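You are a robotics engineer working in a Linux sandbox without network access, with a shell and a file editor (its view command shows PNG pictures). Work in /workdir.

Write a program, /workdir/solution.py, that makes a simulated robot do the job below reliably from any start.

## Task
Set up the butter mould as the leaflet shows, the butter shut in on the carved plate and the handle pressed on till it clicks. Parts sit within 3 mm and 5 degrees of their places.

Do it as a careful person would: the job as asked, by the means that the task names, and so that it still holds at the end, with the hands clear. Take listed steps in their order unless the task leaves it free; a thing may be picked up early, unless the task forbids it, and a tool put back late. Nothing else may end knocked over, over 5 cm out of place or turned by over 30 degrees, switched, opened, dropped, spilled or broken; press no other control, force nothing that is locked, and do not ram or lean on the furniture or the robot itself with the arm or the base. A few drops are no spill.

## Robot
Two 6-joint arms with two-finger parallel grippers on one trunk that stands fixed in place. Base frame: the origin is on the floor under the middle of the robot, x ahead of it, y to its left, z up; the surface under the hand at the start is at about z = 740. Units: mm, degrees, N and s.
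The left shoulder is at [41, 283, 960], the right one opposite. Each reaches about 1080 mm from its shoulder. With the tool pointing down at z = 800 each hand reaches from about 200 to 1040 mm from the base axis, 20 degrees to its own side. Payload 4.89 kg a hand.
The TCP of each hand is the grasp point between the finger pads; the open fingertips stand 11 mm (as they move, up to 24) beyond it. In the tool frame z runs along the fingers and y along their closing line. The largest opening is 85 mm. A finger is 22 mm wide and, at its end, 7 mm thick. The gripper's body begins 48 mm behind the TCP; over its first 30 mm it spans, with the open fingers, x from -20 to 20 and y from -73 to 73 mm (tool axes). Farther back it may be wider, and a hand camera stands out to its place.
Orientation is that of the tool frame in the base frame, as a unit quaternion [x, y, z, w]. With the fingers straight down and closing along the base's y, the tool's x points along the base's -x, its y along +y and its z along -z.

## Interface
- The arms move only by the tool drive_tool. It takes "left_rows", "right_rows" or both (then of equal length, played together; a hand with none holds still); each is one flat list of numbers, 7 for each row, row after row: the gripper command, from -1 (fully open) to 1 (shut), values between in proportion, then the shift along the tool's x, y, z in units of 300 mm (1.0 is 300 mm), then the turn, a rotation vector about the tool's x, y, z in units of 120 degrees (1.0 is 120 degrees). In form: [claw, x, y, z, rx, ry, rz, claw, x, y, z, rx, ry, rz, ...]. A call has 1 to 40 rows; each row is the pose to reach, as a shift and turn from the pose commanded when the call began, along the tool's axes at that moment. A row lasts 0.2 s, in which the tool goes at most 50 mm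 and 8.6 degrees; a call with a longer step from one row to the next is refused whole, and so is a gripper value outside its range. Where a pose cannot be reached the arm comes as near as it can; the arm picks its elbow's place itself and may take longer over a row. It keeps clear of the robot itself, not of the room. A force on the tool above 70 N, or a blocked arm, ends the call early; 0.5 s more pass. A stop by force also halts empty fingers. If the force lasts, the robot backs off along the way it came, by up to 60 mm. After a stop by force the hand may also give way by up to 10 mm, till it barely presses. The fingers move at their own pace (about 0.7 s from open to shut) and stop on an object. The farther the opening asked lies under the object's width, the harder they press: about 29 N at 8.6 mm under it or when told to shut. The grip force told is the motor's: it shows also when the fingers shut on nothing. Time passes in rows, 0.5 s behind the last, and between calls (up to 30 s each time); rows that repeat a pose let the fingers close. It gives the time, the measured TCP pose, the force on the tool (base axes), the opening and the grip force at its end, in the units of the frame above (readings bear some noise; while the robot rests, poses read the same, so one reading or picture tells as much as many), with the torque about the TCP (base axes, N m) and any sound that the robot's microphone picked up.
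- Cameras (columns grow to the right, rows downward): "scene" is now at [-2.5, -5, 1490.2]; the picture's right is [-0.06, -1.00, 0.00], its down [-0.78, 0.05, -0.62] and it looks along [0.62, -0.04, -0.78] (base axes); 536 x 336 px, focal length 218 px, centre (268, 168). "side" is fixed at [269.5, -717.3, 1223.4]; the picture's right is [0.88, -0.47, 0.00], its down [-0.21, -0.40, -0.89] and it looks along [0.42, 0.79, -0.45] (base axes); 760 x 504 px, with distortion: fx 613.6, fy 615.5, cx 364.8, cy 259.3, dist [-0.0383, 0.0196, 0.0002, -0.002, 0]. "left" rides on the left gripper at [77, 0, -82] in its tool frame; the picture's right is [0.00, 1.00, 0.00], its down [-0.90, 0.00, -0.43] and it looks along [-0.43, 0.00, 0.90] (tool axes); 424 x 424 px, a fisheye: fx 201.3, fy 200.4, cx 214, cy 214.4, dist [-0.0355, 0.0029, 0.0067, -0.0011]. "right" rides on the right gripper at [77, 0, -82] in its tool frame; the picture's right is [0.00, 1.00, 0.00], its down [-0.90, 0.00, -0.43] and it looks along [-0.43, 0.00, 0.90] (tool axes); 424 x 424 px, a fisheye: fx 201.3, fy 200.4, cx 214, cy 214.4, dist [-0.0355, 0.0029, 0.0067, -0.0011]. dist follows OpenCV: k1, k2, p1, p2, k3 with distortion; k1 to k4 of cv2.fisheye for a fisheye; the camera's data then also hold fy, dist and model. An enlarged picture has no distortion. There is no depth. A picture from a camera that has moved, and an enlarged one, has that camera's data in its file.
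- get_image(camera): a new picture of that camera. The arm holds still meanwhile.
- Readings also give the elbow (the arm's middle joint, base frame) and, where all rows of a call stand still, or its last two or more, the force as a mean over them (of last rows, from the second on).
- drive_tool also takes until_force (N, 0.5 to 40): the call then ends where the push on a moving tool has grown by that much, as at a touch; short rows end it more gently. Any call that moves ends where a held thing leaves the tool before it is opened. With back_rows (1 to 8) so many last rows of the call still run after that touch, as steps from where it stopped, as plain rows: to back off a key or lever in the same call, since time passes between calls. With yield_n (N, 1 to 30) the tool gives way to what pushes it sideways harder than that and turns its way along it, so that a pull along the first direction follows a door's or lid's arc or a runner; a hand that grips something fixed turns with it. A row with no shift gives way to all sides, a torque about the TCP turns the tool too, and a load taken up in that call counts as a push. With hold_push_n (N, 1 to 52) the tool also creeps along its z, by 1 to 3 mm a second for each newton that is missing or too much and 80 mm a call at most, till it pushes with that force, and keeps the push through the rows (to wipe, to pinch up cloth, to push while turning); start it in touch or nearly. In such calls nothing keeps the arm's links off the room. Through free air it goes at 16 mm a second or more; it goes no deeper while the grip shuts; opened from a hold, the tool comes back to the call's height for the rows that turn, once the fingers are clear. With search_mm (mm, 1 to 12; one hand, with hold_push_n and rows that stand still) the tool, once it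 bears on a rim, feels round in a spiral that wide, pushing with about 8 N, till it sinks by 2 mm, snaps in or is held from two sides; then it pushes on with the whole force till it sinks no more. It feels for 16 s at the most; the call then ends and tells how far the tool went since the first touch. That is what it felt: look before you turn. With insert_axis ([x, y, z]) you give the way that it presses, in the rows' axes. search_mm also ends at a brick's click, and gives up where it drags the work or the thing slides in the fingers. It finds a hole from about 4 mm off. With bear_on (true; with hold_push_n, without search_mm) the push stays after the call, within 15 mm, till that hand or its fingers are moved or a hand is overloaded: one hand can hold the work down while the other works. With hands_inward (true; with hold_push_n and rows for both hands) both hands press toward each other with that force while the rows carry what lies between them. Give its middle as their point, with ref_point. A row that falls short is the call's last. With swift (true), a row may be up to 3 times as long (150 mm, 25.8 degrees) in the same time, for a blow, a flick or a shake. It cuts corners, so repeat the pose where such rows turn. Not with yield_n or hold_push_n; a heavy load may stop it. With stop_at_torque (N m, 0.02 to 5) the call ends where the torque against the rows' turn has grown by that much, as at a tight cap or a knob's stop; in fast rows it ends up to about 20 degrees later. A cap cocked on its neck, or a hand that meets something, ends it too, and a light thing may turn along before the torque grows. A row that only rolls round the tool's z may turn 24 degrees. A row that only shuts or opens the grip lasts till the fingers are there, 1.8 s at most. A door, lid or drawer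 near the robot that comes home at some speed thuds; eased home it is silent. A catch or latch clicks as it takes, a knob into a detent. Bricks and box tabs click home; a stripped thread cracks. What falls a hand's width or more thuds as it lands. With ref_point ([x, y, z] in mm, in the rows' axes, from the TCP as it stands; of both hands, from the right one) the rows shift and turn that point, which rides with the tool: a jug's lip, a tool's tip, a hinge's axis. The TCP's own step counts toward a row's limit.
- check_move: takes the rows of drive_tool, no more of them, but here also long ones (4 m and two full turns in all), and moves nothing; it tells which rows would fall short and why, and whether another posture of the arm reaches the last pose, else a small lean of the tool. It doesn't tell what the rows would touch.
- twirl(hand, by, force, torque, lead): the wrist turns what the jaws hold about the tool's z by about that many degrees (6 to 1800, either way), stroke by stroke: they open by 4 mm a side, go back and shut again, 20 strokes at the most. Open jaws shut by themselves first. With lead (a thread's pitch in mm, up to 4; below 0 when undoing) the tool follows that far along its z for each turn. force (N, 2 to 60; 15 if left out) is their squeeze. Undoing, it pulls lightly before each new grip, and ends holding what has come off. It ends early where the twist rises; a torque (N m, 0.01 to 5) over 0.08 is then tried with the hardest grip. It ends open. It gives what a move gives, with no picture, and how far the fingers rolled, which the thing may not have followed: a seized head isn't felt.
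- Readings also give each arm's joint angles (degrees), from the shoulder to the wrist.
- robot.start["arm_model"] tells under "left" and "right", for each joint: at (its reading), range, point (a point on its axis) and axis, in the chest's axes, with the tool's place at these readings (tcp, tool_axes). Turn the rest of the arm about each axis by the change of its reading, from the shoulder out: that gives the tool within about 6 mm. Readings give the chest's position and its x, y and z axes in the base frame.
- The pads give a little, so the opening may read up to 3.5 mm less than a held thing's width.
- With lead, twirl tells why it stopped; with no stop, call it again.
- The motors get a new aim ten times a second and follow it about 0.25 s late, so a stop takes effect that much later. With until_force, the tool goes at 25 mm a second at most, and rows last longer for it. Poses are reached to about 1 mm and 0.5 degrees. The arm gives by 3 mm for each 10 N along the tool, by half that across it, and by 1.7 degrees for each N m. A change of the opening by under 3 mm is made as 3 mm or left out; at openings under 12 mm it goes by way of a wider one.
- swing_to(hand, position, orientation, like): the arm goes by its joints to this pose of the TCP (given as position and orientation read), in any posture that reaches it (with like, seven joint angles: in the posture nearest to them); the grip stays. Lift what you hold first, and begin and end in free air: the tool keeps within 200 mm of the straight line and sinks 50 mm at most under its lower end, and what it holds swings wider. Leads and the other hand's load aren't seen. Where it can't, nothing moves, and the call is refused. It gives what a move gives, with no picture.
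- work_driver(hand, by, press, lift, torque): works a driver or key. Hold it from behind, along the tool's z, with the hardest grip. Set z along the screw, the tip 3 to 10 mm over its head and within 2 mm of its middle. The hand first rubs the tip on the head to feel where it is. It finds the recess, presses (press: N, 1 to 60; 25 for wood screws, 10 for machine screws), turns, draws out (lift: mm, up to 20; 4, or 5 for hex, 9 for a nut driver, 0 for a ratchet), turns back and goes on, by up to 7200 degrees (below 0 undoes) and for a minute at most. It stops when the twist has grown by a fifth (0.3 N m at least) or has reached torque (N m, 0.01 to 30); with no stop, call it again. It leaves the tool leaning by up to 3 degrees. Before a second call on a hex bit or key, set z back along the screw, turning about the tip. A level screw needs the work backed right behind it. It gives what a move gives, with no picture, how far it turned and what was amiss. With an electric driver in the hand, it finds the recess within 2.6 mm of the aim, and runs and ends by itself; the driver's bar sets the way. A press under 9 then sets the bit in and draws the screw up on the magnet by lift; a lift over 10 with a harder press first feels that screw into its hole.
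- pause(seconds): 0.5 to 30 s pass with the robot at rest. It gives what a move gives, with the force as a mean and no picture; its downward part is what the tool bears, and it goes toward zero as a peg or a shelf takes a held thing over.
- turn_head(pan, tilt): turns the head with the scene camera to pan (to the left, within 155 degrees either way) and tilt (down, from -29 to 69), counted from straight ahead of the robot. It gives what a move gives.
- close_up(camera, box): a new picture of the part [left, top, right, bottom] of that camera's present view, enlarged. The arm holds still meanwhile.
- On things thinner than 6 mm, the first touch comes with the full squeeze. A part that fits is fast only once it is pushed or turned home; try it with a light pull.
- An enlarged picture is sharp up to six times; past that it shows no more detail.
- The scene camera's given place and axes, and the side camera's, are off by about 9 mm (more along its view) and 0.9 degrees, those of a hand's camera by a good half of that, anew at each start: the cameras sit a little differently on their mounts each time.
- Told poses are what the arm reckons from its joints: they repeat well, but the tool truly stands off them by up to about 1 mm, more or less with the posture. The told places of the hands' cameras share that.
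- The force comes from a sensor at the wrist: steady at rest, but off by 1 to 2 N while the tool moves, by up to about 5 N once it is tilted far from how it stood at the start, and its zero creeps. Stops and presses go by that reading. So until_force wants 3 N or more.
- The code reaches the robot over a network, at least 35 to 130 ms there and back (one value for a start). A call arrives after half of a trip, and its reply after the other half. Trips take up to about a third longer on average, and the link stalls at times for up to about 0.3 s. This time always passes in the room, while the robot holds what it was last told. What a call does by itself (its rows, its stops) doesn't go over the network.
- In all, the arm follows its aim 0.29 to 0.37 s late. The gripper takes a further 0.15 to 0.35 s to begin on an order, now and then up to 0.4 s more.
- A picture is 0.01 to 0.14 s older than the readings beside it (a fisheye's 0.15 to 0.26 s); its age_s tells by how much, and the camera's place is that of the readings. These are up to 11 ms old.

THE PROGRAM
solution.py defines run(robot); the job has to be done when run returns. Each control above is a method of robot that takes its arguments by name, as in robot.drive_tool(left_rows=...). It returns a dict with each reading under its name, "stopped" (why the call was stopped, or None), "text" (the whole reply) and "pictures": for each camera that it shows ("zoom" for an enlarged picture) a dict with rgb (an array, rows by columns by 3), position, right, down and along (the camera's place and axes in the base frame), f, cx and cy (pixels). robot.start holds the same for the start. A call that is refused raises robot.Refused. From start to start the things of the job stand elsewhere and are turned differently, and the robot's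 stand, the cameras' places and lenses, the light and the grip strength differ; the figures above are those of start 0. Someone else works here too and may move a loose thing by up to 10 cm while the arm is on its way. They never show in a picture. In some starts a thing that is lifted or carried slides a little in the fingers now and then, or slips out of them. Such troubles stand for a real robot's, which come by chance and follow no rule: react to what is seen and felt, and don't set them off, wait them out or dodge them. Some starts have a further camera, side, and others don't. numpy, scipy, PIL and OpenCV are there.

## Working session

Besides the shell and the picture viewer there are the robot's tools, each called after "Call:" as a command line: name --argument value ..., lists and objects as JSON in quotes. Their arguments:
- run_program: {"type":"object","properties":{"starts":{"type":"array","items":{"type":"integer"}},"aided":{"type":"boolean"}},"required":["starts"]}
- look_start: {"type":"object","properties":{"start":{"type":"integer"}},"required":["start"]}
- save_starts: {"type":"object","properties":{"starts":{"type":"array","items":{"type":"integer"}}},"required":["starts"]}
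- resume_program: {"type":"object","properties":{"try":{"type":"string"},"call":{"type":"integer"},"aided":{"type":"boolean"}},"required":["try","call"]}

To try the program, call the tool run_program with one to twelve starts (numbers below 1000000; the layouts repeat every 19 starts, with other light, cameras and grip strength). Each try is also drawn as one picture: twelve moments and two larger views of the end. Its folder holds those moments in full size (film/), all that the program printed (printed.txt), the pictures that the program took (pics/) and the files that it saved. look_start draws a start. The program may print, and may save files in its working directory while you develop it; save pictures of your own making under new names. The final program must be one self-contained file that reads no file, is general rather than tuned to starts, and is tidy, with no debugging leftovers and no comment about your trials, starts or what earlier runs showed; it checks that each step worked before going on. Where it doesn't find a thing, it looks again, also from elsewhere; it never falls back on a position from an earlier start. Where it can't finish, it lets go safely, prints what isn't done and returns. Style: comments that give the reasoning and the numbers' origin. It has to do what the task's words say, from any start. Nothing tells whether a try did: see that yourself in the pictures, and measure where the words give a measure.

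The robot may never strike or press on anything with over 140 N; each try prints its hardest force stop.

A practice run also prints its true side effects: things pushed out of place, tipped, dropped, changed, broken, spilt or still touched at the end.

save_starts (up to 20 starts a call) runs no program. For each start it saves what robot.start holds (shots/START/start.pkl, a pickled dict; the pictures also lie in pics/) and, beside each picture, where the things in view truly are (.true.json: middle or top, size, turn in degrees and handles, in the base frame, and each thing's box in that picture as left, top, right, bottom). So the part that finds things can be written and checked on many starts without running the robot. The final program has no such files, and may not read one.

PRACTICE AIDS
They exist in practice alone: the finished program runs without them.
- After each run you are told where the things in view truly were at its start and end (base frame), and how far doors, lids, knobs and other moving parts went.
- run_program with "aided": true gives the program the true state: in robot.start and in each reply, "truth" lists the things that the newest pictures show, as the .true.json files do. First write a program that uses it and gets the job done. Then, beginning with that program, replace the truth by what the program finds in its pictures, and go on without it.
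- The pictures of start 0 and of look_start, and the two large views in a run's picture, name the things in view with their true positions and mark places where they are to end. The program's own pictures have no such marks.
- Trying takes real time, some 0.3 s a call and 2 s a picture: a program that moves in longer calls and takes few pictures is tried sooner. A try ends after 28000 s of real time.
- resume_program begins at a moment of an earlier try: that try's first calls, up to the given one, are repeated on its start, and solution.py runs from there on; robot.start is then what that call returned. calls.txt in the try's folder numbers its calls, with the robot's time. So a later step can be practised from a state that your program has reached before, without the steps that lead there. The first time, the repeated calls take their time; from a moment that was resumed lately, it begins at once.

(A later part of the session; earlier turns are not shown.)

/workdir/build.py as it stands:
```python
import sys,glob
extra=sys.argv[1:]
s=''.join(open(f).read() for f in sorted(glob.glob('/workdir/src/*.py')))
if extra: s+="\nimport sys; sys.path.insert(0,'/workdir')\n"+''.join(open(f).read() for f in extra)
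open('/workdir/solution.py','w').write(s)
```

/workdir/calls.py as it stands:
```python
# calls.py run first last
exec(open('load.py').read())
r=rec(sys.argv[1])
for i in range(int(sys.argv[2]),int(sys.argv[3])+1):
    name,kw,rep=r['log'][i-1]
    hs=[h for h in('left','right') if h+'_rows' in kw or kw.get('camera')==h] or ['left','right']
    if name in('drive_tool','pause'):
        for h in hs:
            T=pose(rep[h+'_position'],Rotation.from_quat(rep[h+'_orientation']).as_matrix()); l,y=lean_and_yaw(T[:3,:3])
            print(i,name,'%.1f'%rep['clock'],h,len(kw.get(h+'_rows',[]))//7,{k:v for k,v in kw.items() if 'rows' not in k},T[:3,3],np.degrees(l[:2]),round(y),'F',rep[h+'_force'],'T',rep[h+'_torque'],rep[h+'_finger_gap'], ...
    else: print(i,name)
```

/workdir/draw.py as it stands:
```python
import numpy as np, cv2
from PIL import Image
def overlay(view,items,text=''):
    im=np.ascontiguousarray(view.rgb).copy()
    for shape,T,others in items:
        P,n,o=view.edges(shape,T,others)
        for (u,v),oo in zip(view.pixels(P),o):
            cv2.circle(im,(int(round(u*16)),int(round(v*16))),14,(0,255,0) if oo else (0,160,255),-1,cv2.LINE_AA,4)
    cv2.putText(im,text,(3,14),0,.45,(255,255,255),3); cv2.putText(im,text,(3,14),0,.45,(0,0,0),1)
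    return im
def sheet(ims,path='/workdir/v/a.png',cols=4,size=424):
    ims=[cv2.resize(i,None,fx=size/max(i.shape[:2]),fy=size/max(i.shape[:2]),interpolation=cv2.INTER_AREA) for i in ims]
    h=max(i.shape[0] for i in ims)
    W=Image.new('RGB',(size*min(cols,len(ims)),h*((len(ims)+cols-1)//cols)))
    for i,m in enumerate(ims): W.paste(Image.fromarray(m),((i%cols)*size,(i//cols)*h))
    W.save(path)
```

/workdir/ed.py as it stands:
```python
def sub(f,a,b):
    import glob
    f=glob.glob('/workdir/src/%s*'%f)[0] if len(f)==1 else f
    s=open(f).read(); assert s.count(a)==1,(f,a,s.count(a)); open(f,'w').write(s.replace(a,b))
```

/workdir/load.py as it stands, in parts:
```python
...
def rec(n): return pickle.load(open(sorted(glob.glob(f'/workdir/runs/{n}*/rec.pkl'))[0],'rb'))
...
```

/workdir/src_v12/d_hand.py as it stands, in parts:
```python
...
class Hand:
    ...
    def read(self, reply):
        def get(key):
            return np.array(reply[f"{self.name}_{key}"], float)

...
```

```bash
cd /workdir && cat exp12.py | head -50; ls runs | awk -F_ '{print $1}' | uniq | tr '\n' ' '; cat > t77.py <<'EOF'
exec(open('load.py').read())
for d in sorted(glob.glob('runs/0[4-9]*/rec.pkl')):
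    n=d.split('/')[1]
    if n[:3]<'042': continue
    r=pickle.load(open(d,'rb')); L=r['log']; seq=[]; tot=0; bad=[]
    for i,(name,kw,rep) in enumerate(L):
        if name!='drive_tool': continue
        for h in ('left','right'):
            rows=kw.get(h+'_rows')
            if rows and len(rows)==7:
                ask=(1-rows[0])*42.5
                if seq and seq[-1][0]==i-1 and 2.5<seq[-1][2]-ask<2.9 and rep[h+'_finger_force']>1:
                    tot+=1
                    if rep[h+'_finger_force']>5: bad.append((i+1,round(ask,1),rep[h+'_finger_gap'],rep[h+'_finger_force']))
                seq.append((i,ask,rep[h+'_finger_gap']))
    print(n,tot,bad,flush=True)
EOF
python3 t77.py | awk '$2>0'
```

```text
def job(robot):
    rng=np.random.default_rng(int(abs(robot.start['right_position'][0]*10)))
    h=Hand(robot,'right'); out=open('grips.txt','w')
    def where():
        t=robot.truth['cold butter pat'][-1]; return pose(np.array(t['centre'])+(0,0,23.7),tool_down((t['yaw']+90)%180-90))
    def raw(ask,tag=''):
        g0=h.gap; c=robot.clock; h.asked=ask; s=h.drive([h.aim])
        print(tag,'%.2f %.2f %.1f %.1f %.1f %d'%(g0,ask,h.gap,h.squeeze,robot.clock-c,s),file=out,flush=True); return s
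    h.go(moved(where(),90*Z)); raw(69,'air')
    for k in range(3): robot.get_image(camera='right'); h.go(moved(where(),55*Z))
    robot.get_image(camera='right')
    h.go(where(),step=15)
    W=[45]
    for k in range(110):
        w=np.mean(W)
        if w<22: break
        raw(w+rng.uniform(8,16),'open')
        raw(w+rng.uniform(1.5,5),'pre')
        s=raw(w-rng.uniform(1.3,3.1),'GRIP w=%.2f'%w)
        if s or h.squeeze>7.5 or h.squeeze<0.5:
            a=w
            while True:
                raw(a+8,'open'); raw(a+4,'open'); a-=0.8; raw(a,'probe')
                if h.squeeze>0.9 or a<20: break
            W=[h.gap+h.squeeze/2.3]
        else: W.append(h.gap+h.squeeze/2.3); W=W[-4:]
    raw(70); h.go(moved(h.aim,90*Z))
002 003 004 005 006 007 008 009 010 011 012 013 014 015 016 017 018 019 020 021 022 023 024 025 026 027 029 030 031 032 033 034 035 036 037 038 039 040 041 042 043 044 045 046 047 058 059 060 061 062 063 064 065 066 067 068 044_start12 2 []
044_start16 2 []
044_start6 1 []
044_start7 2 []
045_start0 26 []
045_start15 26 []
045_start16 28 []
045_start3 25 []
045_start6 15 [(355, 31.5, 32.5, 5.9)]
045_start7 18 []
046_start0 81 []
046_start15 83 []
046_start16 77 []
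046_start3 78 []
046_start6 90 [(93, 42.1, 38.0, 16.1), (860, 38.5, 39.3, 5.5)]
046_start7 79 []
047_start1001 1 []
047_start1002 1 []
047_start1004 1 []
047_start1005 1 []
047_start1006 1 []
058_start1003 1 []
058_start2021 2 []
058_start2079 1 []
058_start2104 1 []
058_start2154 2 []
059_start2058 1 []
059_start2059 1 []
059_start2065 1 []
059_start2138 1 []
059_start2187 2 []
059_start2190 3 []
060_start2032 1 []
060_start2103 1 []
060_start2120 1 []
060_start2122 1 []
060_start2165 1 []
060_start2195 2 []
065_start2165 1 []
065_start3001 1 []
065_start3003 1 []
065_start3013 1 []
065_start3014 1 []
065_start3016 1 []
068_start3022 3 []
068_start3026 3 [(213, 50.4, 49.9, 21.2)]
068_start3029 1 []
```

```bash
cd /workdir && PYTHONPATH=. python3 - <<'EOF'
from ed import sub
sub('d','''        steps (2.7 mm are made as 3), aimed 2.5 mm under its span. If it turns and gives, they begin anew."""
''','''        steps (2.7 mm are made as 3), aimed 2.5 mm under its span. If it turns and gives, or if they press too
        hard all the same, they begin anew."""
''')
sub('d','''            span = self.gap + self.squeeze / 2.3
            if self.squeeze > 1.5 or span < self.width - 4:
''','''            span = min(self.gap + self.squeeze / 2.3, span + 0.5)
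            if 1.5 < self.squeeze < 7 or span < self.width - 4:
''')
EOF
python3 build.py devrun.py && python3 -c "import ast;ast.parse(open('solution.py').read())"; python3 -c "print([(s,s%19) for s in range(3030,3050)])"
```

```text
[(3030, 9), (3031, 10), (3032, 11), (3033, 12), (3034, 13), (3035, 14), (3036, 15), (3037, 16), (3038, 17), (3039, 18), (3040, 0), (3041, 1), (3042, 2), (3043, 3), (3044, 4), (3045, 5), (3046, 6), (3047, 7), (3048, 8), (3049, 9)]
```

Call:
run_program --starts '[3045,3064,3030,3031,3033,3035]'

```text
start 3045: the program ran to its end; ended at 686 s after 326 calls; force stops 0; side effects: none; picture: runs/069_start3045/film.png
truly, at the start (base frame, mm): carved plate middle [658.0, -115.0, 761.0], turned 96.0 degrees; long mould side middle [695.0, 300.0, 786.0], turned -90.0 degrees; short mould end middle [820.0, 300.0, 780.0], turned -90.0 degrees; long mould side middle [755.0, 300.0, 786.0], turned -90.0 degrees; short mould end middle [880.0, 300.0, 780.0], turned -90.0 degrees; cold butter pat middle [948.0, -132.0, 764.0], turned 89.0 degrees; mould presser middle [854.0, -35.0, 771.0], turned -106.0 degrees; presser handle middle [855.0, 131.0, 773.0], turned -27.0 degrees; grooved marble slab middle [735.0, 100.0, 765.0], turned -90.0 degrees; butter board middle [785.0, 100.0, 752.0], turned -90.0 degrees
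truly, at the end (base frame, mm): carved plate middle [735.0, 100.0, 779.0], turned 90.0 degrees; long mould side middle [706.0, 100.0, 800.0], turned -90.0 degrees; short mould end middle [735.0, 49.0, 806.0], turned 0.0 degrees; long mould side middle [764.0, 100.0, 800.0], turned -90.0 degrees; short mould end middle [735.0, 150.0, 806.0], turned -180.0 degrees; cold butter pat middle [735.0, 99.0, 805.0], turned 90.0 degrees; mould presser middle [736.0, 100.0, 841.0], turned -90.0 degrees; presser handle middle [736.0, 100.0, 865.0], turned -33.0 degrees
truly, parts that move: linen top drawer slides from 0 (shut) to 230 (open) mm: 0 at the start, 0 to 0 on the way, 0 at the end; linen second drawer slides from 0 (shut) to 230 (open) mm: -0 at the start, -0 to -0 on the way, -0 at the end
The mould is set up and the handle has clicked.

start 3064: the program ran to its end; ended at 829 s after 361 calls; force stops 0; side effects: none; picture: runs/069_start3064/film.png
truly, at the start (base frame, mm): carved plate middle [658.0, -115.0, 761.0], turned 96.0 degrees; long mould side middle [695.0, 300.0, 786.0], turned -90.0 degrees; short mould end middle [820.0, 300.0, 780.0], turned -90.0 degrees; long mould side middle [755.0, 300.0, 786.0], turned -90.0 degrees; short mould end middle [880.0, 300.0, 780.0], turned -90.0 degrees; cold butter pat middle [948.0, -132.0, 764.0], turned 89.0 degrees; mould presser middle [854.0, -35.0, 771.0], turned -106.0 degrees; presser handle middle [855.0, 131.0, 773.0], turned -27.0 degrees; grooved marble slab middle [735.0, 100.0, 765.0], turned -90.0 degrees; butter board middle [785.0, 100.0, 752.0], turned -90.0 degrees
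truly, at the end (base frame, mm): carved plate middle [735.0, 100.0, 779.0], turned 90.0 degrees; long mould side middle [706.0, 99.0, 800.0], turned -90.0 degrees; short mould end middle [735.0, 49.0, 806.0], turned 0.0 degrees; long mould side middle [764.0, 99.0, 800.0], turned -90.0 degrees; short mould end middle [735.0, 150.0, 806.0], turned 180.0 degrees; cold butter pat middle [735.0, 99.0, 805.0], turned 89.0 degrees; mould presser middle [735.0, 100.0, 841.0], turned -90.0 degrees; presser handle middle [735.0, 100.0, 865.0], turned -35.0 degrees
truly, parts that move: linen top drawer slides from 0 (shut) to 230 (open) mm: 0 at the start, 0 to 0 on the way, 0 at the end; linen second drawer slides from 0 (shut) to 230 (open) mm: -0 at the start, -0 to -0 on the way, -0 at the end
Looking again, as the carved plate slipped out of the fingers.
Looking again, as the butter slipped out of the fingers.
Looking again, as the butter is no longer where it was.
The mould is set up and the handle has clicked.

start 3030: the program ran to its end; ended at 658 s after 312 calls; force stops 0; side effects: none; picture: runs/069_start3030/film.png
truly, at the start (base frame, mm): carved plate middle [511.0, -63.0, 755.0], turned 45.0 degrees; long mould side middle [595.0, 250.0, 786.0], turned -90.0 degrees; short mould end middle [720.0, 250.0, 780.0], turned -90.0 degrees; long mould side middle [655.0, 250.0, 786.0], turned -90.0 degrees; short mould end middle [780.0, 250.0, 780.0], turned -90.0 degrees; cold butter pat middle [568.0, -169.0, 769.0], turned -173.0 degrees; mould presser middle [764.0, -218.0, 771.0], turned 68.0 degrees; presser handle middle [611.0, -89.0, 773.0], turned -31.0 degrees; grooved marble slab middle [635.0, 50.0, 765.0], turned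 -90.0 degrees; butter board middle [685.0, 50.0, 752.0], turned -90.0 degrees
truly, at the end (base frame, mm): carved plate middle [635.0, 50.0, 779.0], turned 90.0 degrees; long mould side middle [606.0, 49.0, 800.0], turned -90.0 degrees; short mould end middle [635.0, -1.0, 806.0], turned 0.0 degrees; long mould side middle [664.0, 49.0, 800.0], turned -90.0 degrees; short mould end middle [636.0, 100.0, 806.0], turned 0.0 degrees; cold butter pat middle [634.0, 49.0, 805.0], turned -90.0 degrees; mould presser middle [635.0, 50.0, 841.0], turned 90.0 degrees; presser handle middle [635.0, 50.0, 865.0], turned -9.0 degrees
truly, parts that move: linen top drawer slides from 0 (shut) to 230 (open) mm: 0 at the start, 0 to 0 on the way, 0 at the end; linen second drawer slides from 0 (shut) to 230 (open) mm: -0 at the start, -0 to -0 on the way, -0 at the end
Looking again, as the presser is no longer where it was.
The mould is set up and the handle has clicked.

start 3031: the program ran to its end; ended at 618 s after 295 calls; force stops 0; side effects: none; picture: runs/069_start3031/film.png
truly, at the start (base frame, mm): carved plate middle [536.0, -217.0, 761.0], turned 23.0 degrees; long mould side middle [545.0, 250.0, 786.0], turned -90.0 degrees; short mould end middle [670.0, 250.0, 780.0], turned -90.0 degrees; long mould side middle [605.0, 250.0, 786.0], turned -90.0 degrees; short mould end middle [730.0, 250.0, 780.0], turned -90.0 degrees; cold butter pat middle [637.0, -155.0, 769.0], turned -79.0 degrees; mould presser middle [456.0, -73.0, 766.0], turned -66.0 degrees; presser handle middle [777.0, -175.0, 773.0], turned 6.0 degrees; grooved marble slab middle [585.0, 50.0, 765.0], turned -90.0 degrees; butter board middle [635.0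, 50.0, 752.0], turned -90.0 degrees
truly, at the end (base frame, mm): carved plate middle [585.0, 50.0, 779.0], turned 90.0 degrees; long mould side middle [556.0, 49.0, 800.0], turned -90.0 degrees; short mould end middle [585.0, -1.0, 806.0], turned 0.0 degrees; long mould side middle [614.0, 49.0, 800.0], turned -90.0 degrees; short mould end middle [585.0, 100.0, 806.0], turned 180.0 degrees; cold butter pat middle [584.0, 50.0, 805.0], turned -90.0 degrees; mould presser middle [586.0, 50.0, 841.0], turned -90.0 degrees; presser handle middle [586.0, 50.0, 865.0], turned 5.0 degrees
truly, parts that move: linen top drawer slides from 0 (shut) to 230 (open) mm: 0 at the start, 0 to 0 on the way, 0 at the end; linen second drawer slides from 0 (shut) to 230 (open) mm: -0 at the start, -0 to -0 on the way, -0 at the end
The mould is set up and the handle has clicked.

start 3033: the program ran to its end; ended at 661 s after 317 calls; force stops 0; side effects: none; picture: runs/069_start3033/film.png
truly, at the start (base frame, mm): carved plate middle [631.0, -181.0, 761.0], turned 66.0 degrees; long mould side middle [645.0, 250.0, 786.0], turned -90.0 degrees; short mould end middle [770.0, 250.0, 780.0], turned -90.0 degrees; long mould side middle [705.0, 250.0, 786.0], turned -90.0 degrees; short mould end middle [830.0, 250.0, 780.0], turned -90.0 degrees; cold butter pat middle [731.0, -138.0, 769.0], turned 12.0 degrees; mould presser middle [853.0, -156.0, 771.0], turned -29.0 degrees; presser handle middle [572.0, 182.0, 761.0], turned -140.0 degrees; grooved marble slab middle [685.0, 50.0, 765.0], turned -90.0 degrees; butter board middle [735.0, 50.0, 752.0], turned -90.0 degrees
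truly, at the end (base frame, mm): carved plate middle [686.0, 50.0, 779.0], turned 90.0 degrees; long mould side middle [656.0, 49.0, 800.0], turned -90.0 degrees; short mould end middle [685.0, -1.0, 806.0], turned 180.0 degrees; long mould side middle [714.0, 49.0, 800.0], turned -90.0 degrees; short mould end middle [685.0, 100.0, 806.0], turned 180.0 degrees; cold butter pat middle [686.0, 49.0, 805.0], turned 90.0 degrees; mould presser middle [685.0, 50.0, 841.0], turned -90.0 degrees; presser handle middle [685.0, 50.0, 865.0], turned -144.0 degrees
truly, parts that move: linen top drawer slides from 0 (shut) to 230 (open) mm: 0 at the start, 0 to 0 on the way, 0 at the end; linen second drawer slides from 0 (shut) to 230 (open) mm: -0 at the start, -0 to -0 on the way, -0 at the end
Looking again, as the carved plate slipped out of the fingers.
The mould is set up and the handle has clicked.

start 3035: the program ran to its end; ended at 622 s after 310 calls; force stops 0; side effects: none; picture: runs/069_start3035/film.png
truly, at the start (base frame, mm): carved plate middle [559.0, -248.0, 751.0], turned -117.0 degrees; long mould side middle [645.0, 200.0, 786.0], turned -90.0 degrees; short mould end middle [770.0, 200.0, 780.0], turned -90.0 degrees; long mould side middle [705.0, 200.0, 786.0], turned -90.0 degrees; short mould end middle [830.0, 200.0, 780.0], turned -90.0 degrees; cold butter pat middle [713.0, -164.0, 769.0], turned 60.0 degrees; mould presser middle [802.0, 2.0, 771.0], turned 78.0 degrees; presser handle middle [957.0, -132.0, 761.0], turned 144.0 degrees; grooved marble slab middle [685.0, 0.0, 765.0], turned -90.0 degrees; butter board middle [735.0, 0.0, 752.0], turned -90.0 degrees
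truly, at the end (base frame, mm): carved plate middle [685.0, 0.0, 779.0], turned -90.0 degrees; long mould side middle [656.0, -1.0, 800.0], turned -90.0 degrees; short mould end middle [685.0, -51.0, 806.0], turned 180.0 degrees; long mould side middle [714.0, -1.0, 800.0], turned -90.0 degrees; short mould end middle [686.0, 50.0, 806.0], turned -180.0 degrees; cold butter pat middle [686.0, -1.0, 805.0], turned 90.0 degrees; mould presser middle [686.0, 0.0, 841.0], turned 90.0 degrees; presser handle middle [686.0, 0.0, 865.0], turned -147.0 degrees
The mould is set up and the handle has clicked.
```

```bash
cd /workdir; grep -h "inspect butter" runs/069_*/log.txt | cut -c1-170; echo; grep -n "TROUBLE\|stopped\|search\|False" runs/069_*/log.txt | cut -c1-220; echo; awk '$1>=200 && $1<=300' runs/069_start3064/log.txt | grep -v sight_slab | cut -c1-220
```

```text
181   364 inspect butter True [567.2 -169.6 769.1 0.2 0.1 7.3] {'sup': 1.0, 'col': 0.91, 'rgb': '0.06 0.09 -0.53 -0.36 -0.08 0.03'} cpu 1
209   417 inspect butter True seat[-1.6 -1.0 0.1 0.0 -0.0 0.1] {'sup': 0.96} cpu 2
183   372 inspect butter True [637.3 -155.5 768.7 -0.4 -0.2 -79.3] {'sup': 1.0, 'col': 0.99, 'rgb': '0.07 0.09 -0.51 -0.37 -0.12 0.05'} cpu 1
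211   423 inspect butter True seat[0.7 -0.5 0.0 0.0 -0.0 0.1] {'sup': 0.92} cpu 1
206   438 inspect butter True [730.7 -136.5 770.1 1.0 -0.1 -168.2] {'sup': 1.0, 'col': 0.97, 'rgb': '0.07 0.09 -0.49 -0.37 -0.08 0.03'} cpu 1
234   491 inspect butter True seat[-1.0 0.7 -0.2 0.0 -0.0 0.4] {'sup': 1.0} cpu 2
183   362 inspect butter True [713.4 -164.6 769.4 0.3 -0.0 -120.4] {'sup': 1.0, 'col': 0.99, 'rgb': '0.07 0.10 -0.51 -0.37 -0.10 0.01'} cpu 1
211   413 inspect butter True seat[1.4 -0.7 -0.2 -0.1 -0.0 -0.1] {'sup': 1.0} cpu 2
185   384 inspect butter True [947.9 -131.7 764.8 28.3 -0.2 89.3] {'sup': 0.99, 'col': 0.88, 'rgb': '-0.03 0.08 -0.48 -0.30 -0.05 0.21'} cpu 2
214   465 inspect butter True [531.5 -131.4 757.3 -179.9 0.3 -2.8] {'sup': 1.0, 'col': 0.92, 'rgb': '0.06 0.09 -0.52 -0.38 -0.03 0.13'} cpu 1
242   515 inspect butter True seat[-1.1 -1.7 -0.8 0.0 -0.0 -0.1] {'sup': 1.0} cpu 2
205   445 inspect butter True [948.7 -132.8 765.1 27.9 -0.1 89.4] {'sup': 1.0, 'col': 0.88, 'rgb': '0.04 0.08 -0.45 -0.30 0.02 0.13'} cpu 1
235   538 inspect butter True [776.7 -132.8 774.6 -103.9 0.2 124.2] {'sup': 0.72, 'col': 0.97, 'rgb': '0.06 0.08 -0.45 -0.34 0.02 0.11'} cpu 19
246   577 inspect butter True [776.5 -133.2 769.5 -176.3 -0.7 -55.8] {'sup': 0.68, 'col': 0.99, 'rgb': '0.06 0.08 -0.47 -0.36 -0.04 0.06'} cpu 19
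277   653 inspect butter True seat[1.2 -0.7 -0.1 0.0 0.0 0.3] {'sup': 1.0} cpu 1

runs/069_start3030/log.txt:88:222   452 pick_up TROUBLE the presser is no longer where it was {'sup': 0.06, 'col': 0.63, 'rgb': '0.15 0.25 -0.34 -0.17 -1.36 -0.31'}
runs/069_start3030/log.txt:90:228   464 search presser cpu 15
runs/069_start3030/log.txt:91:228   464 inspect presser False None {'sup': 0.0, 'col': 0.71, 'rgb': '0.13 0.20 -0.34 -0.12 -1.15 -0.17'} cpu 15
runs/069_start3030/log.txt:92:234   491 search presser[783.8 -146.9 769.6 -0.2 0.3 67.6] cpu 11
runs/069_start3031/log.txt:99:250   508 search handle[778.1 -175.0 771.8 -0.2 1.3 -8.6] cpu 12
runs/069_start3033/log.txt:8:   [48] stopped in row 5 (right hand): the held thing left the tool
runs/069_start3033/log.txt:9: 48   127 insert TROUBLE the carved plate slipped out of the fingers {'col': 0.91, 'sup': 1.0, 'rgb': '0.34 0.46 -0.47 -0.34 -1.28 -0.74'}
runs/069_start3033/log.txt:11: 57   144 search carved plate[621.2 -167.7 761.6 -1.9 0.2 66.8] cpu 12
runs/069_start3035/log.txt:100:249   485 plan right seat=False up=[-0.97  0.    0.24] roll=0 w=26 open=50 lean=42 yaw=-32 held=[9.0 0.0 27.7 0.0 -42.0 -180.0] cpu 3
runs/069_start3045/log.txt:72:186   384 plan right seat=False up=[0.   0.47 0.88] roll=0 w=53 open=77 lean=11 yaw=-90 held=[0.0 -0.0 16.2 -143.0 -6.0 0.0] cpu 11
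runs/069_start3045/log.txt:77:207   442 search butter[531.3 -131.4 756.8 179.9 -0.3 -2.7] cpu 9
runs/069_start3064/log.txt:6:   [46] stopped in row 6 (right hand): the held thing left the tool
runs/069_start3064/log.txt:7: 46   129 pick_up TROUBLE the carved plate slipped out of the fingers {'sup': 1.0, 'col': 0.88, 'rgb': '0.33 0.55 -0.46 -0.39 -0.98 -0.46'}
runs/069_start3064/log.txt:9: 54   142 search carved plate[670.1 -113.6 761.2 0.7 -0.3 -88.7] cpu 10
runs/069_start3064/log.txt:78:206   445 plan right seat=False up=[0.   0.47 0.88] roll=0 w=53 open=77 lean=11 yaw=-90 held=[0.0 -0.0 16.2 -143.0 -6.0 0.0] cpu 11
runs/069_start3064/log.txt:79:   [213] stopped in row 1 (right hand): the held thing left the tool
runs/069_start3064/log.txt:82:   [221] stopped in row 13 (right hand): the held thing left the tool
runs/069_start3064/log.txt:83:221   489 set_down TROUBLE the butter slipped out of the fingers {'col': 0.79, 'sup': 0.77, 'rgb': '0.04 0.16 -0.56 -0.36 -1.02 0.13'}
runs/069_start3064/log.txt:85:229   502 search butter[775.9 -133.8 768.4 1.0 -1.5 -55.3] cpu 21
runs/069_start3064/log.txt:86:235   538 search butter[776.7 -132.8 774.6 -103.9 0.2 124.2] cpu 18
runs/069_start3064/log.txt:88:236   538 plan right seat=False up=[1. 0. 0.] roll=0 w=34 open=58 lean=33 yaw=-60 held=[9.0 0.0 26.9 90.0 30.0 0.0] cpu 1
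runs/069_start3064/log.txt:89:238   563 pick_up TROUBLE the butter is no longer where it was {'sup': 0.42, 'col': 0.98, 'rgb': '0.07 0.09 -0.49 -0.40 -0.14 0.04'}
runs/069_start3064/log.txt:91:246   577 search butter[776.5 -133.2 769.5 -176.3 -0.7 -55.8] cpu 18

205   445 inspect butter True [948.7 -132.8 765.1 27.9 -0.1 89.4] {'sup': 1.0, 'col': 0.88, 'rgb': '0.04 0.08 -0.45 -0.30 0.02 0.13'} cpu 1
206   445 plan right seat=False up=[0.   0.47 0.88] roll=0 w=53 open=77 lean=11 yaw=-90 held=[0.0 -0.0 16.2 -143.0 -6.0 0.0] cpu 11
219   481 sight_load held [-1.6 1.4 19.1 -144.1 -7.1 -0.5] [950.4 -133.5 792.1 26.6 1.1 89.5] {'col': 0.79, 'sup': 0.77, 'rgb': '0.04 0.16 -0.56 -0.36 -1.02 0.13'} F -2.2 sq 2.2 cpu 1
219   481 pick_up gap 49.7 2.2 N cpu 1
221   489 set_down TROUBLE the butter slipped out of the fingers {'col': 0.79, 'sup': 0.77, 'rgb': '0.04 0.16 -0.56 -0.36 -1.02 0.13'}
223   492 recover  cpu 0
229   502 search butter[775.9 -133.8 768.4 1.0 -1.5 -55.3] cpu 21
235   538 search butter[776.7 -132.8 774.6 -103.9 0.2 124.2] cpu 18
235   538 inspect butter True [776.7 -132.8 774.6 -103.9 0.2 124.2] {'sup': 0.72, 'col': 0.97, 'rgb': '0.06 0.08 -0.45 -0.34 0.02 0.11'} cpu 19
236   538 plan right seat=False up=[1. 0. 0.] roll=0 w=34 open=58 lean=33 yaw=-60 held=[9.0 0.0 26.9 90.0 30.0 0.0] cpu 1
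238   563 pick_up TROUBLE the butter is no longer where it was {'sup': 0.42, 'col': 0.98, 'rgb': '0.07 0.09 -0.49 -0.40 -0.14 0.04'}
240   566 recover  cpu 0
246   577 search butter[776.5 -133.2 769.5 -176.3 -0.7 -55.8] cpu 18
246   577 inspect butter True [776.5 -133.2 769.5 -176.3 -0.7 -55.8] {'sup': 0.68, 'col': 0.99, 'rgb': '0.06 0.08 -0.47 -0.36 -0.04 0.06'} cpu 19
247   577 plan right seat=True up=[-0. -0. -1.] roll=0 w=45 open=69 lean=4 yaw=-56 held=[-0.0 -0.0 23.7 0.0 0.0 -180.0] cpu 2
258   619 sight_load held [-0.3 -0.0 24.5 -0.2 0.2 179.7] [776.9 -133.4 798.2 -176.9 -0.5 -55.5] {'col': 1.0, 'sup': 0.96, 'rgb': '0.08 0.10 -0.52 -0.44 -0.29 -0.02'} F -2.0 sq 2.1 cpu 1
258   619 pick_up gap 42.1 2.1 N cpu 1
260   624 sight_load held [-0.2 -0.1 30.9 0.0 0.9 179.8] seat[0.3 -0.1 60.9 -179.3 -0.6 179.8] {'col': 0.77, 'sup': 0.93, 'rgb': '0.08 0.17 -0.51 -0.40 -0.96 -0.09'} F -1.3 sq 2.9 cpu 1
263   628 sight_load held [-0.2 -0.0 31.1 -0.0 1.2 179.8] seat[0.1 -0.5 52.1 -179.9 -0.5 179.7] {'col': 0.83, 'sup': 0.95, 'rgb': '0.08 0.16 -0.52 -0.42 -0.74 0.04'} F -1.3 sq 3.0 cpu 1
267   633 sight_load held [-0.0 -0.1 30.8 -0.1 1.0 179.7] seat[0.0 -0.1 21.9 180.0 0.2 179.8] {'col': 0.8, 'sup': 0.96, 'rgb': '0.08 0.16 -0.52 -0.42 -0.85 -0.03'} F -1.1 sq 2.2 cpu 1
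270   637 insert  cpu 3
277   653 inspect butter True seat[1.2 -0.7 -0.1 0.0 0.0 0.3] {'sup': 1.0} cpu 1
283   666 square_up left cpu 0
287   674 inspect presser True [853.8 -36.6 771.2 -0.4 0.2 74.2] {'sup': 0.97, 'col': 0.93, 'rgb': '0.14 0.19 -0.32 -0.25 -0.23 -0.05'} cpu 1
289   686 plan right seat=True up=[0. 0. 1.] roll=0 w=46 open=70 lean=0 yaw=74 held=[0.0 0.0 13.6 180.0 0.0 180.0] cpu 7
295   698 sight_load held [-0.3 -0.1 13.8 179.9 0.8 -179.8] [854.3 -35.6 800.3 -0.3 0.1 74.1] {'col': 0.99, 'sup': 0.96, 'rgb': '0.15 0.22 -0.36 -0.29 -0.96 -0.29'} F -1.1 sq 36.1 cpu 1
295   698 pick_up gap 46.4 36.1 N cpu 1
297   702 sight_load held [-0.3 -0.1 13.9 179.9 0.8 -179.7] seat[0.2 0.0 34.4 -0.2 -0.2 -0.3] {'col': 0.96, 'sup': 0.99, 'rgb': '0.15 0.25 -0.38 -0.28 -1.19 -0.20'} F -0.8 sq 35.6 cpu 1
300   705 sight_load held [-0.2 -0.1 13.7 179.8 0.8 -179.7] seat[0.1 -0.6 18.6 -0.3 -0.1 -0.3] {'col': 0.99, 'sup': 0.97, 'rgb': '0.15 0.25 -0.37 -0.29 -1.13 -0.19'} F -0.6 sq 35.7 cpu 1
```

```bash
cd /workdir && python3 calls.py 069_start3064 209 223 | cut -c1-250; python3 calls.py 069_start3064 249 259 | cut -c1-250; python3 calls.py 069_start3045 189 196 | cut -c1-250; cat pics.py; python3 pics.py 069_start3064 224 258
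```

```text
209 close_up
210 drive_tool 468.7 right 13 {'until_force': 8} [ 946.4 -134.7  780.9] [ 5.98 -8.94] -90 F [-1.0, 0.7, 0.3] T [-0.08, -0.11, -0.02] 77.2 0.1 
211 drive_tool 470.1 right 1 {} [ 946.5 -134.7  781. ] [ 5.98 -8.94] -90 F [-1.1, 0.8, 0.2] T [-0.11, -0.14, -0.02] 56.4 0.0 
212 drive_tool 471.7 right 1 {} [ 946.4 -133.5  780.9] [ 5.98 -8.94] -90 F [-0.8, 1.0, -0.3] T [-0.1, -0.05, -0.01] 53.2 0.2 
213 drive_tool 473.6 right 1 {} [ 945.5 -133.9  780.8] [ 5.98 -8.94] -90 F [0.0, 0.8, -0.2] T [-0.09, -0.1, 0.0] 50.8 0.1 stopped in row 1 (right hand): the held thing left the tool; the commanded pose is now the measured one
214 drive_tool 474.6 right 1 {} [ 945.6 -133.9  780.8] [ 5.98 -8.94] -90 F [0.2, 1.0, 0.0] T [-0.11, -0.14, 0.0] 50.8 0.7 
215 drive_tool 476.1 right 1 {} [ 945.6 -133.9  780.7] [ 5.98 -8.94] -90 F [-0.8, 0.6, -0.5] T [-0.09, -0.11, -0.01] 54.8 0.1 
216 drive_tool 477.8 right 1 {} [ 945.7 -133.9  780.8] [ 5.98 -9.1 ] -90 F [-0.3, 0.8, -0.4] T [-0.1, -0.11, 0.0] 52.1 0.1 
217 drive_tool 479.4 right 1 {} [ 945.7 -133.9  781.1] [ 5.98 -9.1 ] -90 F [-0.6, 0.7, 0.3] T [-0.11, -0.13, 0.0] 49.7 2.3 
218 drive_tool 481.4 right 6 {} [ 945.9 -133.8  810.8] [ 5.98 -8.94] -90 F [-0.7, 0.9, -2.2] T [-0.12, -0.11, -0.03] 49.7 2.2 
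219 close_up
220 check_move
221 drive_tool 488.9 right 26 {} [ 728.2 -135.1  850.9] [ 7.08 -0.77] -42 F [-0.5, 0.4, -0.4] T [-0.05, -0.04, 0.0] 48.9 0.1 stopped in row 13 (right hand): the held thing left the tool; the commanded pose is now the measured one
222 drive_tool 490.2 right 1 {} [ 728.4 -135.   850.7] [ 7.16 -0.56] -42 F [-0.3, 0.2, -0.5] T [-0.01, -0.04, 0.01] 62.9 0.0 
223 drive_tool 491.8 right 4 {} [ 727.6 -141.1  900.7] [ 7.16 -0.56] -42 F [-0.8, 0.1, -0.5] T [0.01, -0.07, -0.01] 62.9 0.0 
249 close_up
250 drive_tool 607.3 right 13 {'until_force': 8} [ 774.8 -133.9  793.2] [ 1.62 -3.32] -56 F [-0.8, 0.2, 0.3] T [-0.03, -0.09, 0.0] 68.9 0.1 
251 drive_tool 608.9 right 1 {} [ 774.9 -133.9  793.3] [ 1.63 -2.8 ] -56 F [-0.6, 0.4, 0.2] T [-0.06, -0.06, 0.01] 48.9 0.2 
252 drive_tool 610.4 right 1 {} [ 774.9 -133.9  793.2] [ 1.63 -2.8 ] -56 F [-0.6, 0.2, 0.3] T [-0.04, -0.05, 0.02] 45.9 0.1 
253 drive_tool 612.1 right 1 {} [ 774.8 -133.9  793.3] [ 1.63 -2.8 ] -56 F [-0.5, 0.0, 0.6] T [-0.04, -0.03, 0.03] 43.2 0.2 
254 drive_tool 613.7 right 1 {} [ 774.8 -134.   793.3] [ 1.63 -2.8 ] -56 F [-0.5, 0.0, 0.1] T [-0.01, -0.05, 0.0] 47.2 0.0 
255 drive_tool 615.3 right 1 {} [ 774.8 -134.   793.3] [ 1.63 -2.8 ] -56 F [-0.6, 0.1, 0.4] T [-0.02, -0.06, 0.01] 44.0 0.0 
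256 drive_tool 616.9 right 1 {} [ 774.8 -133.9  793.5] [ 1.63 -2.8 ] -56 F [-0.7, 0.2, 1.0] T [-0.02, -0.09, 0.01] 42.1 2.7 
257 drive_tool 618.9 right 6 {} [ 775.5 -133.8  822.6] [ 1.63 -2.8 ] -56 F [-0.5, 0.2, -2.0] T [-0.04, -0.05, 0.02] 42.1 2.1 
258 close_up
259 drive_tool 624.5 right 20 {} [735.4  98.7 897.4] [ 0.16 -0.49] -90 F [-0.4, -0.9, -1.3] T [0.12, -0.03, 0.04] 42.1 2.9 
189 close_up
190 drive_tool 407.3 right 13 {'until_force': 8} [ 945.6 -133.3  780.5] [ 5.82 -8.78] -90 F [0.1, 0.8, 0.5] T [-0.1, 0.01, -0.01] 77.2 0.0 
191 drive_tool 408.6 right 1 {} [ 945.6 -133.5  780.5] [ 6.39 -8.7 ] -90 F [0.1, 0.8, -0.2] T [-0.09, 0.0, -0.01] 56.3 0.0 
192 drive_tool 410.0 right 1 {} [ 945.7 -133.5  780.5] [ 6.39 -8.7 ] -90 F [0.4, 0.6, -0.2] T [-0.06, 0.0, 0.01] 53.2 0.6 
193 drive_tool 411.2 right 1 {} [ 945.7 -133.5  780.2] [ 6.4  -8.69] -90 F [0.2, 0.6, 0.1] T [-0.08, 0.03, 0.01] 51.7 3.7 
194 drive_tool 413.1 right 6 {} [ 945.8 -133.6  810.5] [ 6.39 -8.7 ] -90 F [0.4, 1.0, -1.3] T [-0.13, 0.04, -0.02] 51.7 3.8 
195 close_up
196 check_move
# pics.py RUN first last : contact sheet of a try's zooms by call number
import glob,sys,cv2,numpy as np
d='runs/'+sys.argv[1]
fs=sorted(glob.glob(d+'/pics/*_zoom.png'))
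calls=[l.split() for l in open(d+'/calls.txt')]
cu=[int(c[0]) for c in calls if c[3]=='close_up']
m=dict(zip(cu,fs)); ims=[]
for c in [c for c in cu if int(sys.argv[2])<=c<=int(sys.argv[3])]:
    im=cv2.imread(m[c]); h,w=im.shape[:2]; s=200/max(h,w)
    im=cv2.resize(im,(int(w*s),int(h*s)),interpolation=cv2.INTER_AREA); o=np.zeros((200,200,3),np.uint8); o[:im.shape[0],:im.shape[1]]=im
    cv2.putText(o,str(c),(3,15),0,0.55,(0,255,255),2); ims.append(o)
while len(ims)%7: ims.append(np.zeros((200,200,3),np.uint8))
cv2.imwrite('v/a.png',np.vstack([np.hstack(ims[i:i+7]) for i in range(0,len(ims),7)]))
```

View /workdir/v/a.png

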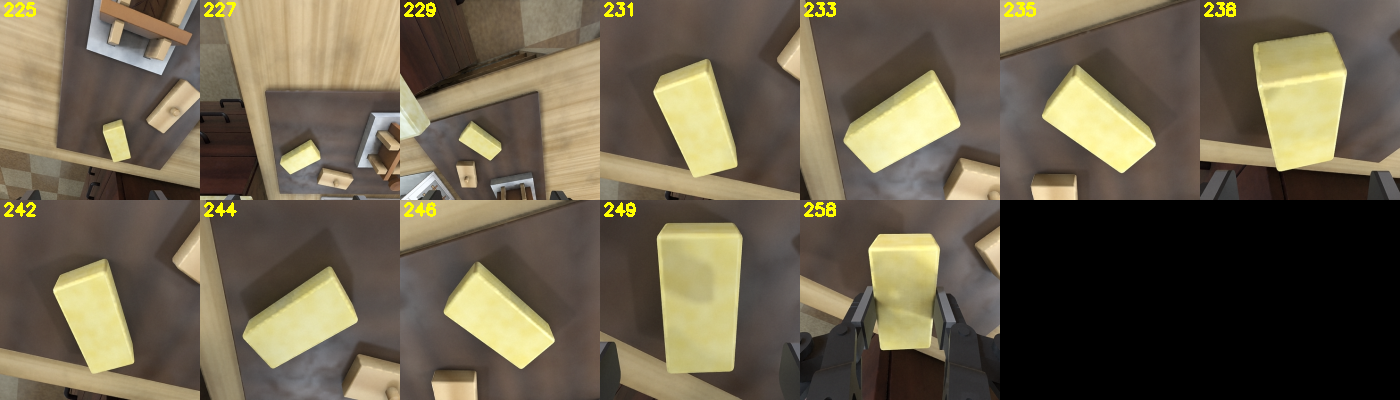

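```bash
cd /workdir && cat t34.py | head -60; echo ----; cat t45.py | head -70; echo ----; cat t51.py | head -60
```

```text
# offline stress: displaced loose parts; planner + looks + routes.   t34.py seed count
import sys
argv=sys.argv; sys.argv=['x']; src=open('t12.py').read().split("if __name__")[0]; exec(src)
def fake(j):
    for h in j.hands:
        def go(*goals,h=h,**k): h.aim=h.pose=goals[-1]
        h.go=go; h.view=lambda *a,**k:1; h.can_follow=lambda *a:True
        h.aim=h.pose=pose((450,h.side*400,1100),DOWN)
def dry(j,p):
    out=[]
    for k in range(6):
        n=len(j.look(p.T[:3,3],np.linalg.norm(p.kind.shape.points,axis=1).max(),ALL_ROUND if p.kind.soft else BEARINGS))
        if n<2: out.append('ONLY %d VIEWS'%n)
        t=j.plan(p); h=t.hand; h.asked=h.gap=t.opening; p.T=p.home=t.pick@t.held
        j.travel(h,backed(t.pick,APPROACH)); h.go(moved(t.pick,LIFT*Z)); h.load,h.held,h.gap,h.asked=p,t.held,t.width,0; p.T=h.aim@h.held
        g=j.carry(h,t.to_seat,t.up); p.T=g; h.load=None; h.asked=h.gap=t.width+RELEASE; h.go(backed(moved(g@inv(t.held),t.to_seat*p.kind.fall*Z),APPROACH))
        out.append('%s%s r%d l%.0f'%(h.name[0],'S' if t.to_seat else '',t.roll,angle(t.pick[:3,2],-Z)))
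        if t.to_seat: return out
    return out+['ENDLESS']
def leaflets():
    d={}
    for s in range(19):
        t=truth(s).get('butter mould leaflet')
        if t: d[s]=t
    return d
def displace(j,p,rng):
    for _ in range(200):
        a=rng.uniform(0,360); d=rng.uniform(30,100); T=moved(p.T,d*turn(Z,a)[:,0]); T=pose(T[:3,3],turn(Z,rng.uniform(-25,25))@T[:3,:3])
        if p.kind is not PRESSER_HANDLE or T[2,2]>0.8: T=pose(T[:3,3],swing(T[:3,2],Z)@T[:3,:3])
        P=apply(T,p.kind.shape.points); B=np.abs(apply(inv(j.fixed[BOARD]),P)[:,:2])-(150,300)
        on=(B.max(1)<0)
        if on.any() and on.mean()<0.8: continue
        T=moved(T,((752 if on.any() else 740)-P[:,2].min())*Z)
        rel=(P-j.slab[:3,3])
        if np.abs(rel[:,1]).max()>320 or rel[:,0].min()<-290 or rel[:,0].max()>330: continue
        if Room([t for t in j.things(p) if t[0] not in(TABLE,BOARD)]).touches(p.kind.shape,T,5): continue
        return T
    return p.T
if __name__=='__main__':
    rng=np.random.default_rng(int(argv[1]))
    for i in range(int(argv[2])):
        s=int(rng.integers(19)) if len(argv)<4 else int(argv[3+i]); j,tr=mkjob(s); fake(j)
        t=tr.get('butter mould leaflet')
        if t: j.fixed[LEAFLET]=pose((t['centre'][0]-96,t['centre'][1],740),turn(Z,t['yaw']+90))
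        for k,p in enumerate(j.parts):
            if k in(0,5,6,7):
                if len(argv)<4: p.T=displace(j,p,rng)
                T=p.T; t0=time.time()
                try: o=dry(j,p)
                except Trouble as e:
                    o=['FAIL',str(e)]
                    for h in j.hands: h.load=None; h.aim=pose((450,h.side*400,1100),DOWN)
                if len(o)>1 or time.time()-t0>15: print(s,p.kind.name,fmt(T),'rel',(T-j.slab)[:2,3].round(),o,'%.0fs'%(time.time()-t0),flush=True)
            p.T=j.slab@p.seat; p.done=True
----
# offline stress: random fallen poses of any part; planner chain incl. shoves.  t45.py seed count
import sys,warnings; warnings.simplefilter('ignore')
av=sys.argv; sys.argv=['x','0','0']; exec(open('t34.py').read().split("if __name__=='__main__':\n    rng")[0])
def fallen(j,p,rng):
    others=j.things(p); a,b=p.T[:3,3],(j.slab@p.seat)[:3,3]
    for _ in range(500):
        rest=p.kind.rests[rng.integers(len(p.kind.rests))] if rng.random()<.5 else (Y if not p.kind.round else p.kind.rests[2])
        R=turn(Z,rng.uniform(0,360))@swing(rest,Z); c=a+(b-a)*rng.random()+rng.normal(0,45,3)
        T=pose((c[0],c[1],900),R); P=apply(T,p.kind.shape.points); d=900-P[:,2].min()
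        for z in np.arange(850,739,-1.0):
            T=pose((c[0],c[1],z+d),R)
            if depth_in(others,apply(T,p.kind.shape.points)).max()>0 or any(depth_in([(p.kind.shape,T)],apply(U,s.points)).max()>0 for s,U in others): break
        T=moved(T,Z*0.8)
        if would_rest(p.kind.shape,T,others,2): return T
def chain(j,p):
    out=[]
    for k in range(8):
        t=j.plan(p)
        if t is None:
            s=next((s for s in j.planner(p).shoves(j.hands_for(p.T[:3,3])) if p.untried(s[1])),None)
            if s is None: return out+['STUCK']
            p.missed+=(s[1],); out.append('shove%s'%s[2].round()); T=moved(p.T,s[2])
            if not sticks_in(p.kind.shape,T,j.things(p)): p.T=T
            continue
        h=t.hand; h.asked=h.gap=t.opening; p.T=p.home=t.pick@t.held; p.missed=()
        j.travel(h,backed(t.pick,APPROACH)); h.go(moved(t.pick,LIFT*Z)); h.load,h.held,h.gap,h.asked=p,t.held,t.width,0; p.T=h.aim@h.held
        g=j.carry(h,t.to_seat,t.up); p.T=g; h.load=None; h.asked=h.gap=t.width+RELEASE; h.go(backed(moved(g@inv(t.held),t.to_seat*p.kind.fall*Z),APPROACH))
        if not t.to_seat:
            up=resting_side(p.kind,g[2,:3]); R=swing(g[:3,:3]@up,Z)@g[:3,:3]
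            if p.kind.round:
                y=unit(np.cross(Z+1e-3*X,R[:,2])); R=np.c_[np.cross(y,R[:,2]),y,R[:,2]]
            p.T=pose(g[:3,3],R); p.T=moved(p.T,(apply(g,p.kind.shape.points)[:,2].min()-apply(p.T,p.kind.shape.points)[:,2].min())*Z)
        out.append('%s%s r%d l%.0f'%(h.name[0],'S' if t.to_seat else '',t.roll,angle(t.pick[:3,2],-Z)))
        if t.to_seat: return out
    return out+['ENDLESS']
if __name__=='__main__':
  for i in range(int(av[1]),int(av[1])+int(av[2])):
    rng=np.random.default_rng(i); s=int(rng.integers(19)); j,tr=mkjob(s); fake(j)
    t=tr.get('butter mould leaflet')
    if t: j.fixed[LEAFLET]=pose((t['centre'][0]-96,t['centre'][1],740),turn(Z,t['yaw']+90))
    k=int(rng.integers(8))
    for p in j.parts[:k]: p.T=j.slab@p.seat; p.done=True
    p=j.parts[k]; T=p.T=fallen(j,p,rng); t0=time.time()
    if p.kind.round:
        y=unit(np.cross(Z+1e-3*X,T[:3,2])); p.T=pose(T[:3,3],np.c_[np.cross(y,T[:3,2]),y,T[:3,2]])
    try: o=chain(j,p)
    except Trouble as e: o=['FAIL',str(e)]
    print(i,s,k,p.kind.name,fmt(T),'rel',(T-j.slab)[:3,3].round(),o,'%.0fs'%(time.time()-t0),flush=True)
----
# offline stress: random fallen poses of any part; planner chain incl. shoves.  t45.py seed count
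import sys,warnings; warnings.simplefilter('ignore')
av=sys.argv; sys.argv=['x','0','0']; exec(open('t34.py').read().split("if __name__=='__main__':\n    rng")[0])
CASES=[(2,6),(9,6),(11,6),(5,5),(16,0),(13,6),(3,6),(3,7),(8,7),(14,7),(13,7),(3,0)]
def fallen(j,p,rng):
    others=j.things(p); a,b=p.T[:3,3],(j.slab@p.seat)[:3,3]
    for _ in range(500):
        rest=p.kind.rests[rng.integers(len(p.kind.rests))] if rng.random()<.6 else Z
        R=turn(Z,rng.uniform(0,360))@swing(rest,Z); c=a+rng.normal(0,25,3)
        T=pose((c[0],c[1],900),R); P=apply(T,p.kind.shape.points); d=900-P[:,2].min()
        for z in np.arange(850,739,-1.0):
            T=pose((c[0],c[1],z+d),R)
            if depth_in(others,apply(T,p.kind.shape.points)).max()>0 or any(depth_in([(p.kind.shape,T)],apply(U,s.points)).max()>0 for s,U in others): break
        T=moved(T,Z*0.8)
        if would_rest(p.kind.shape,T,others,2): return T
def chain(j,p):
    out=[]
    for k in range(8):
        t=j.plan(p)
        if t is None:
            s=next((s for s in j.planner(p).shoves(j.hands_for(p.T[:3,3])) if p.untried(s[1])),None)
            if s is None: return out+['STUCK']
            p.missed+=(s[1],); out.append('shove%s'%s[2].round()); T=moved(p.T,s[2])
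            if not sticks_in(p.kind.shape,T,j.things(p)): p.T=T
            continue
        h=t.hand; h.asked=h.gap=t.opening; p.T=p.home=t.pick@t.held; p.missed=()
        j.travel(h,backed(t.pick,APPROACH)); h.go(moved(t.pick,LIFT*Z)); h.load,h.held,h.gap,h.asked=p,t.held,t.width,0; p.T=h.aim@h.held
        g=j.carry(h,t.to_seat,t.up); p.T=g; h.load=None; h.asked=h.gap=t.width+RELEASE; h.go(backed(moved(g@inv(t.held),t.to_seat*p.kind.fall*Z),APPROACH))
        if not t.to_seat:
            up=resting_side(p.kind,g[2,:3]); R=swing(g[:3,:3]@up,Z)@g[:3,:3]
            if p.kind.round:
                y=unit(np.cross(Z+1e-3*X,R[:,2])); R=np.c_[np.cross(y,R[:,2]),y,R[:,2]]
            p.T=pose(g[:3,3],R); p.T=moved(p.T,(apply(g,p.kind.shape.points)[:,2].min()-apply(p.T,p.kind.shape.points)[:,2].min())*Z)
        out.append('%s%s r%d l%.0f'%(h.name[0],'S' if t.to_seat else '',t.roll,angle(t.pick[:3,2],-Z)))
        if t.to_seat: return out
    return out+['ENDLESS']
if __name__=='__main__':
  for i in range(int(av[1]),int(av[1])+int(av[2])):
    rng=np.random.default_rng(i); s,k=CASES[i%len(CASES)]; j,tr=mkjob(s); fake(j)
    t=tr.get('butter mould leaflet')
    if t: j.fixed[LEAFLET]=pose((t['centre'][0]-96,t['centre'][1],740),turn(Z,t['yaw']+90))
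    for p in j.parts[:k]: p.T=j.slab@p.seat; p.done=True
    p=j.parts[k]; T=p.T=fallen(j,p,rng); t0=time.time()
    if p.kind.round:
        y=unit(np.cross(Z+1e-3*X,T[:3,2])); p.T=pose(T[:3,3],np.c_[np.cross(y,T[:3,2]),y,T[:3,2]])
    try: o=chain(j,p)
    except Trouble as e: o=['FAIL',str(e)]
    print(i,s,k,p.kind.name,fmt(T),'rel',(T-j.slab)[:3,3].round(),o,'%.0fs'%(time.time()-t0),flush=True)
```

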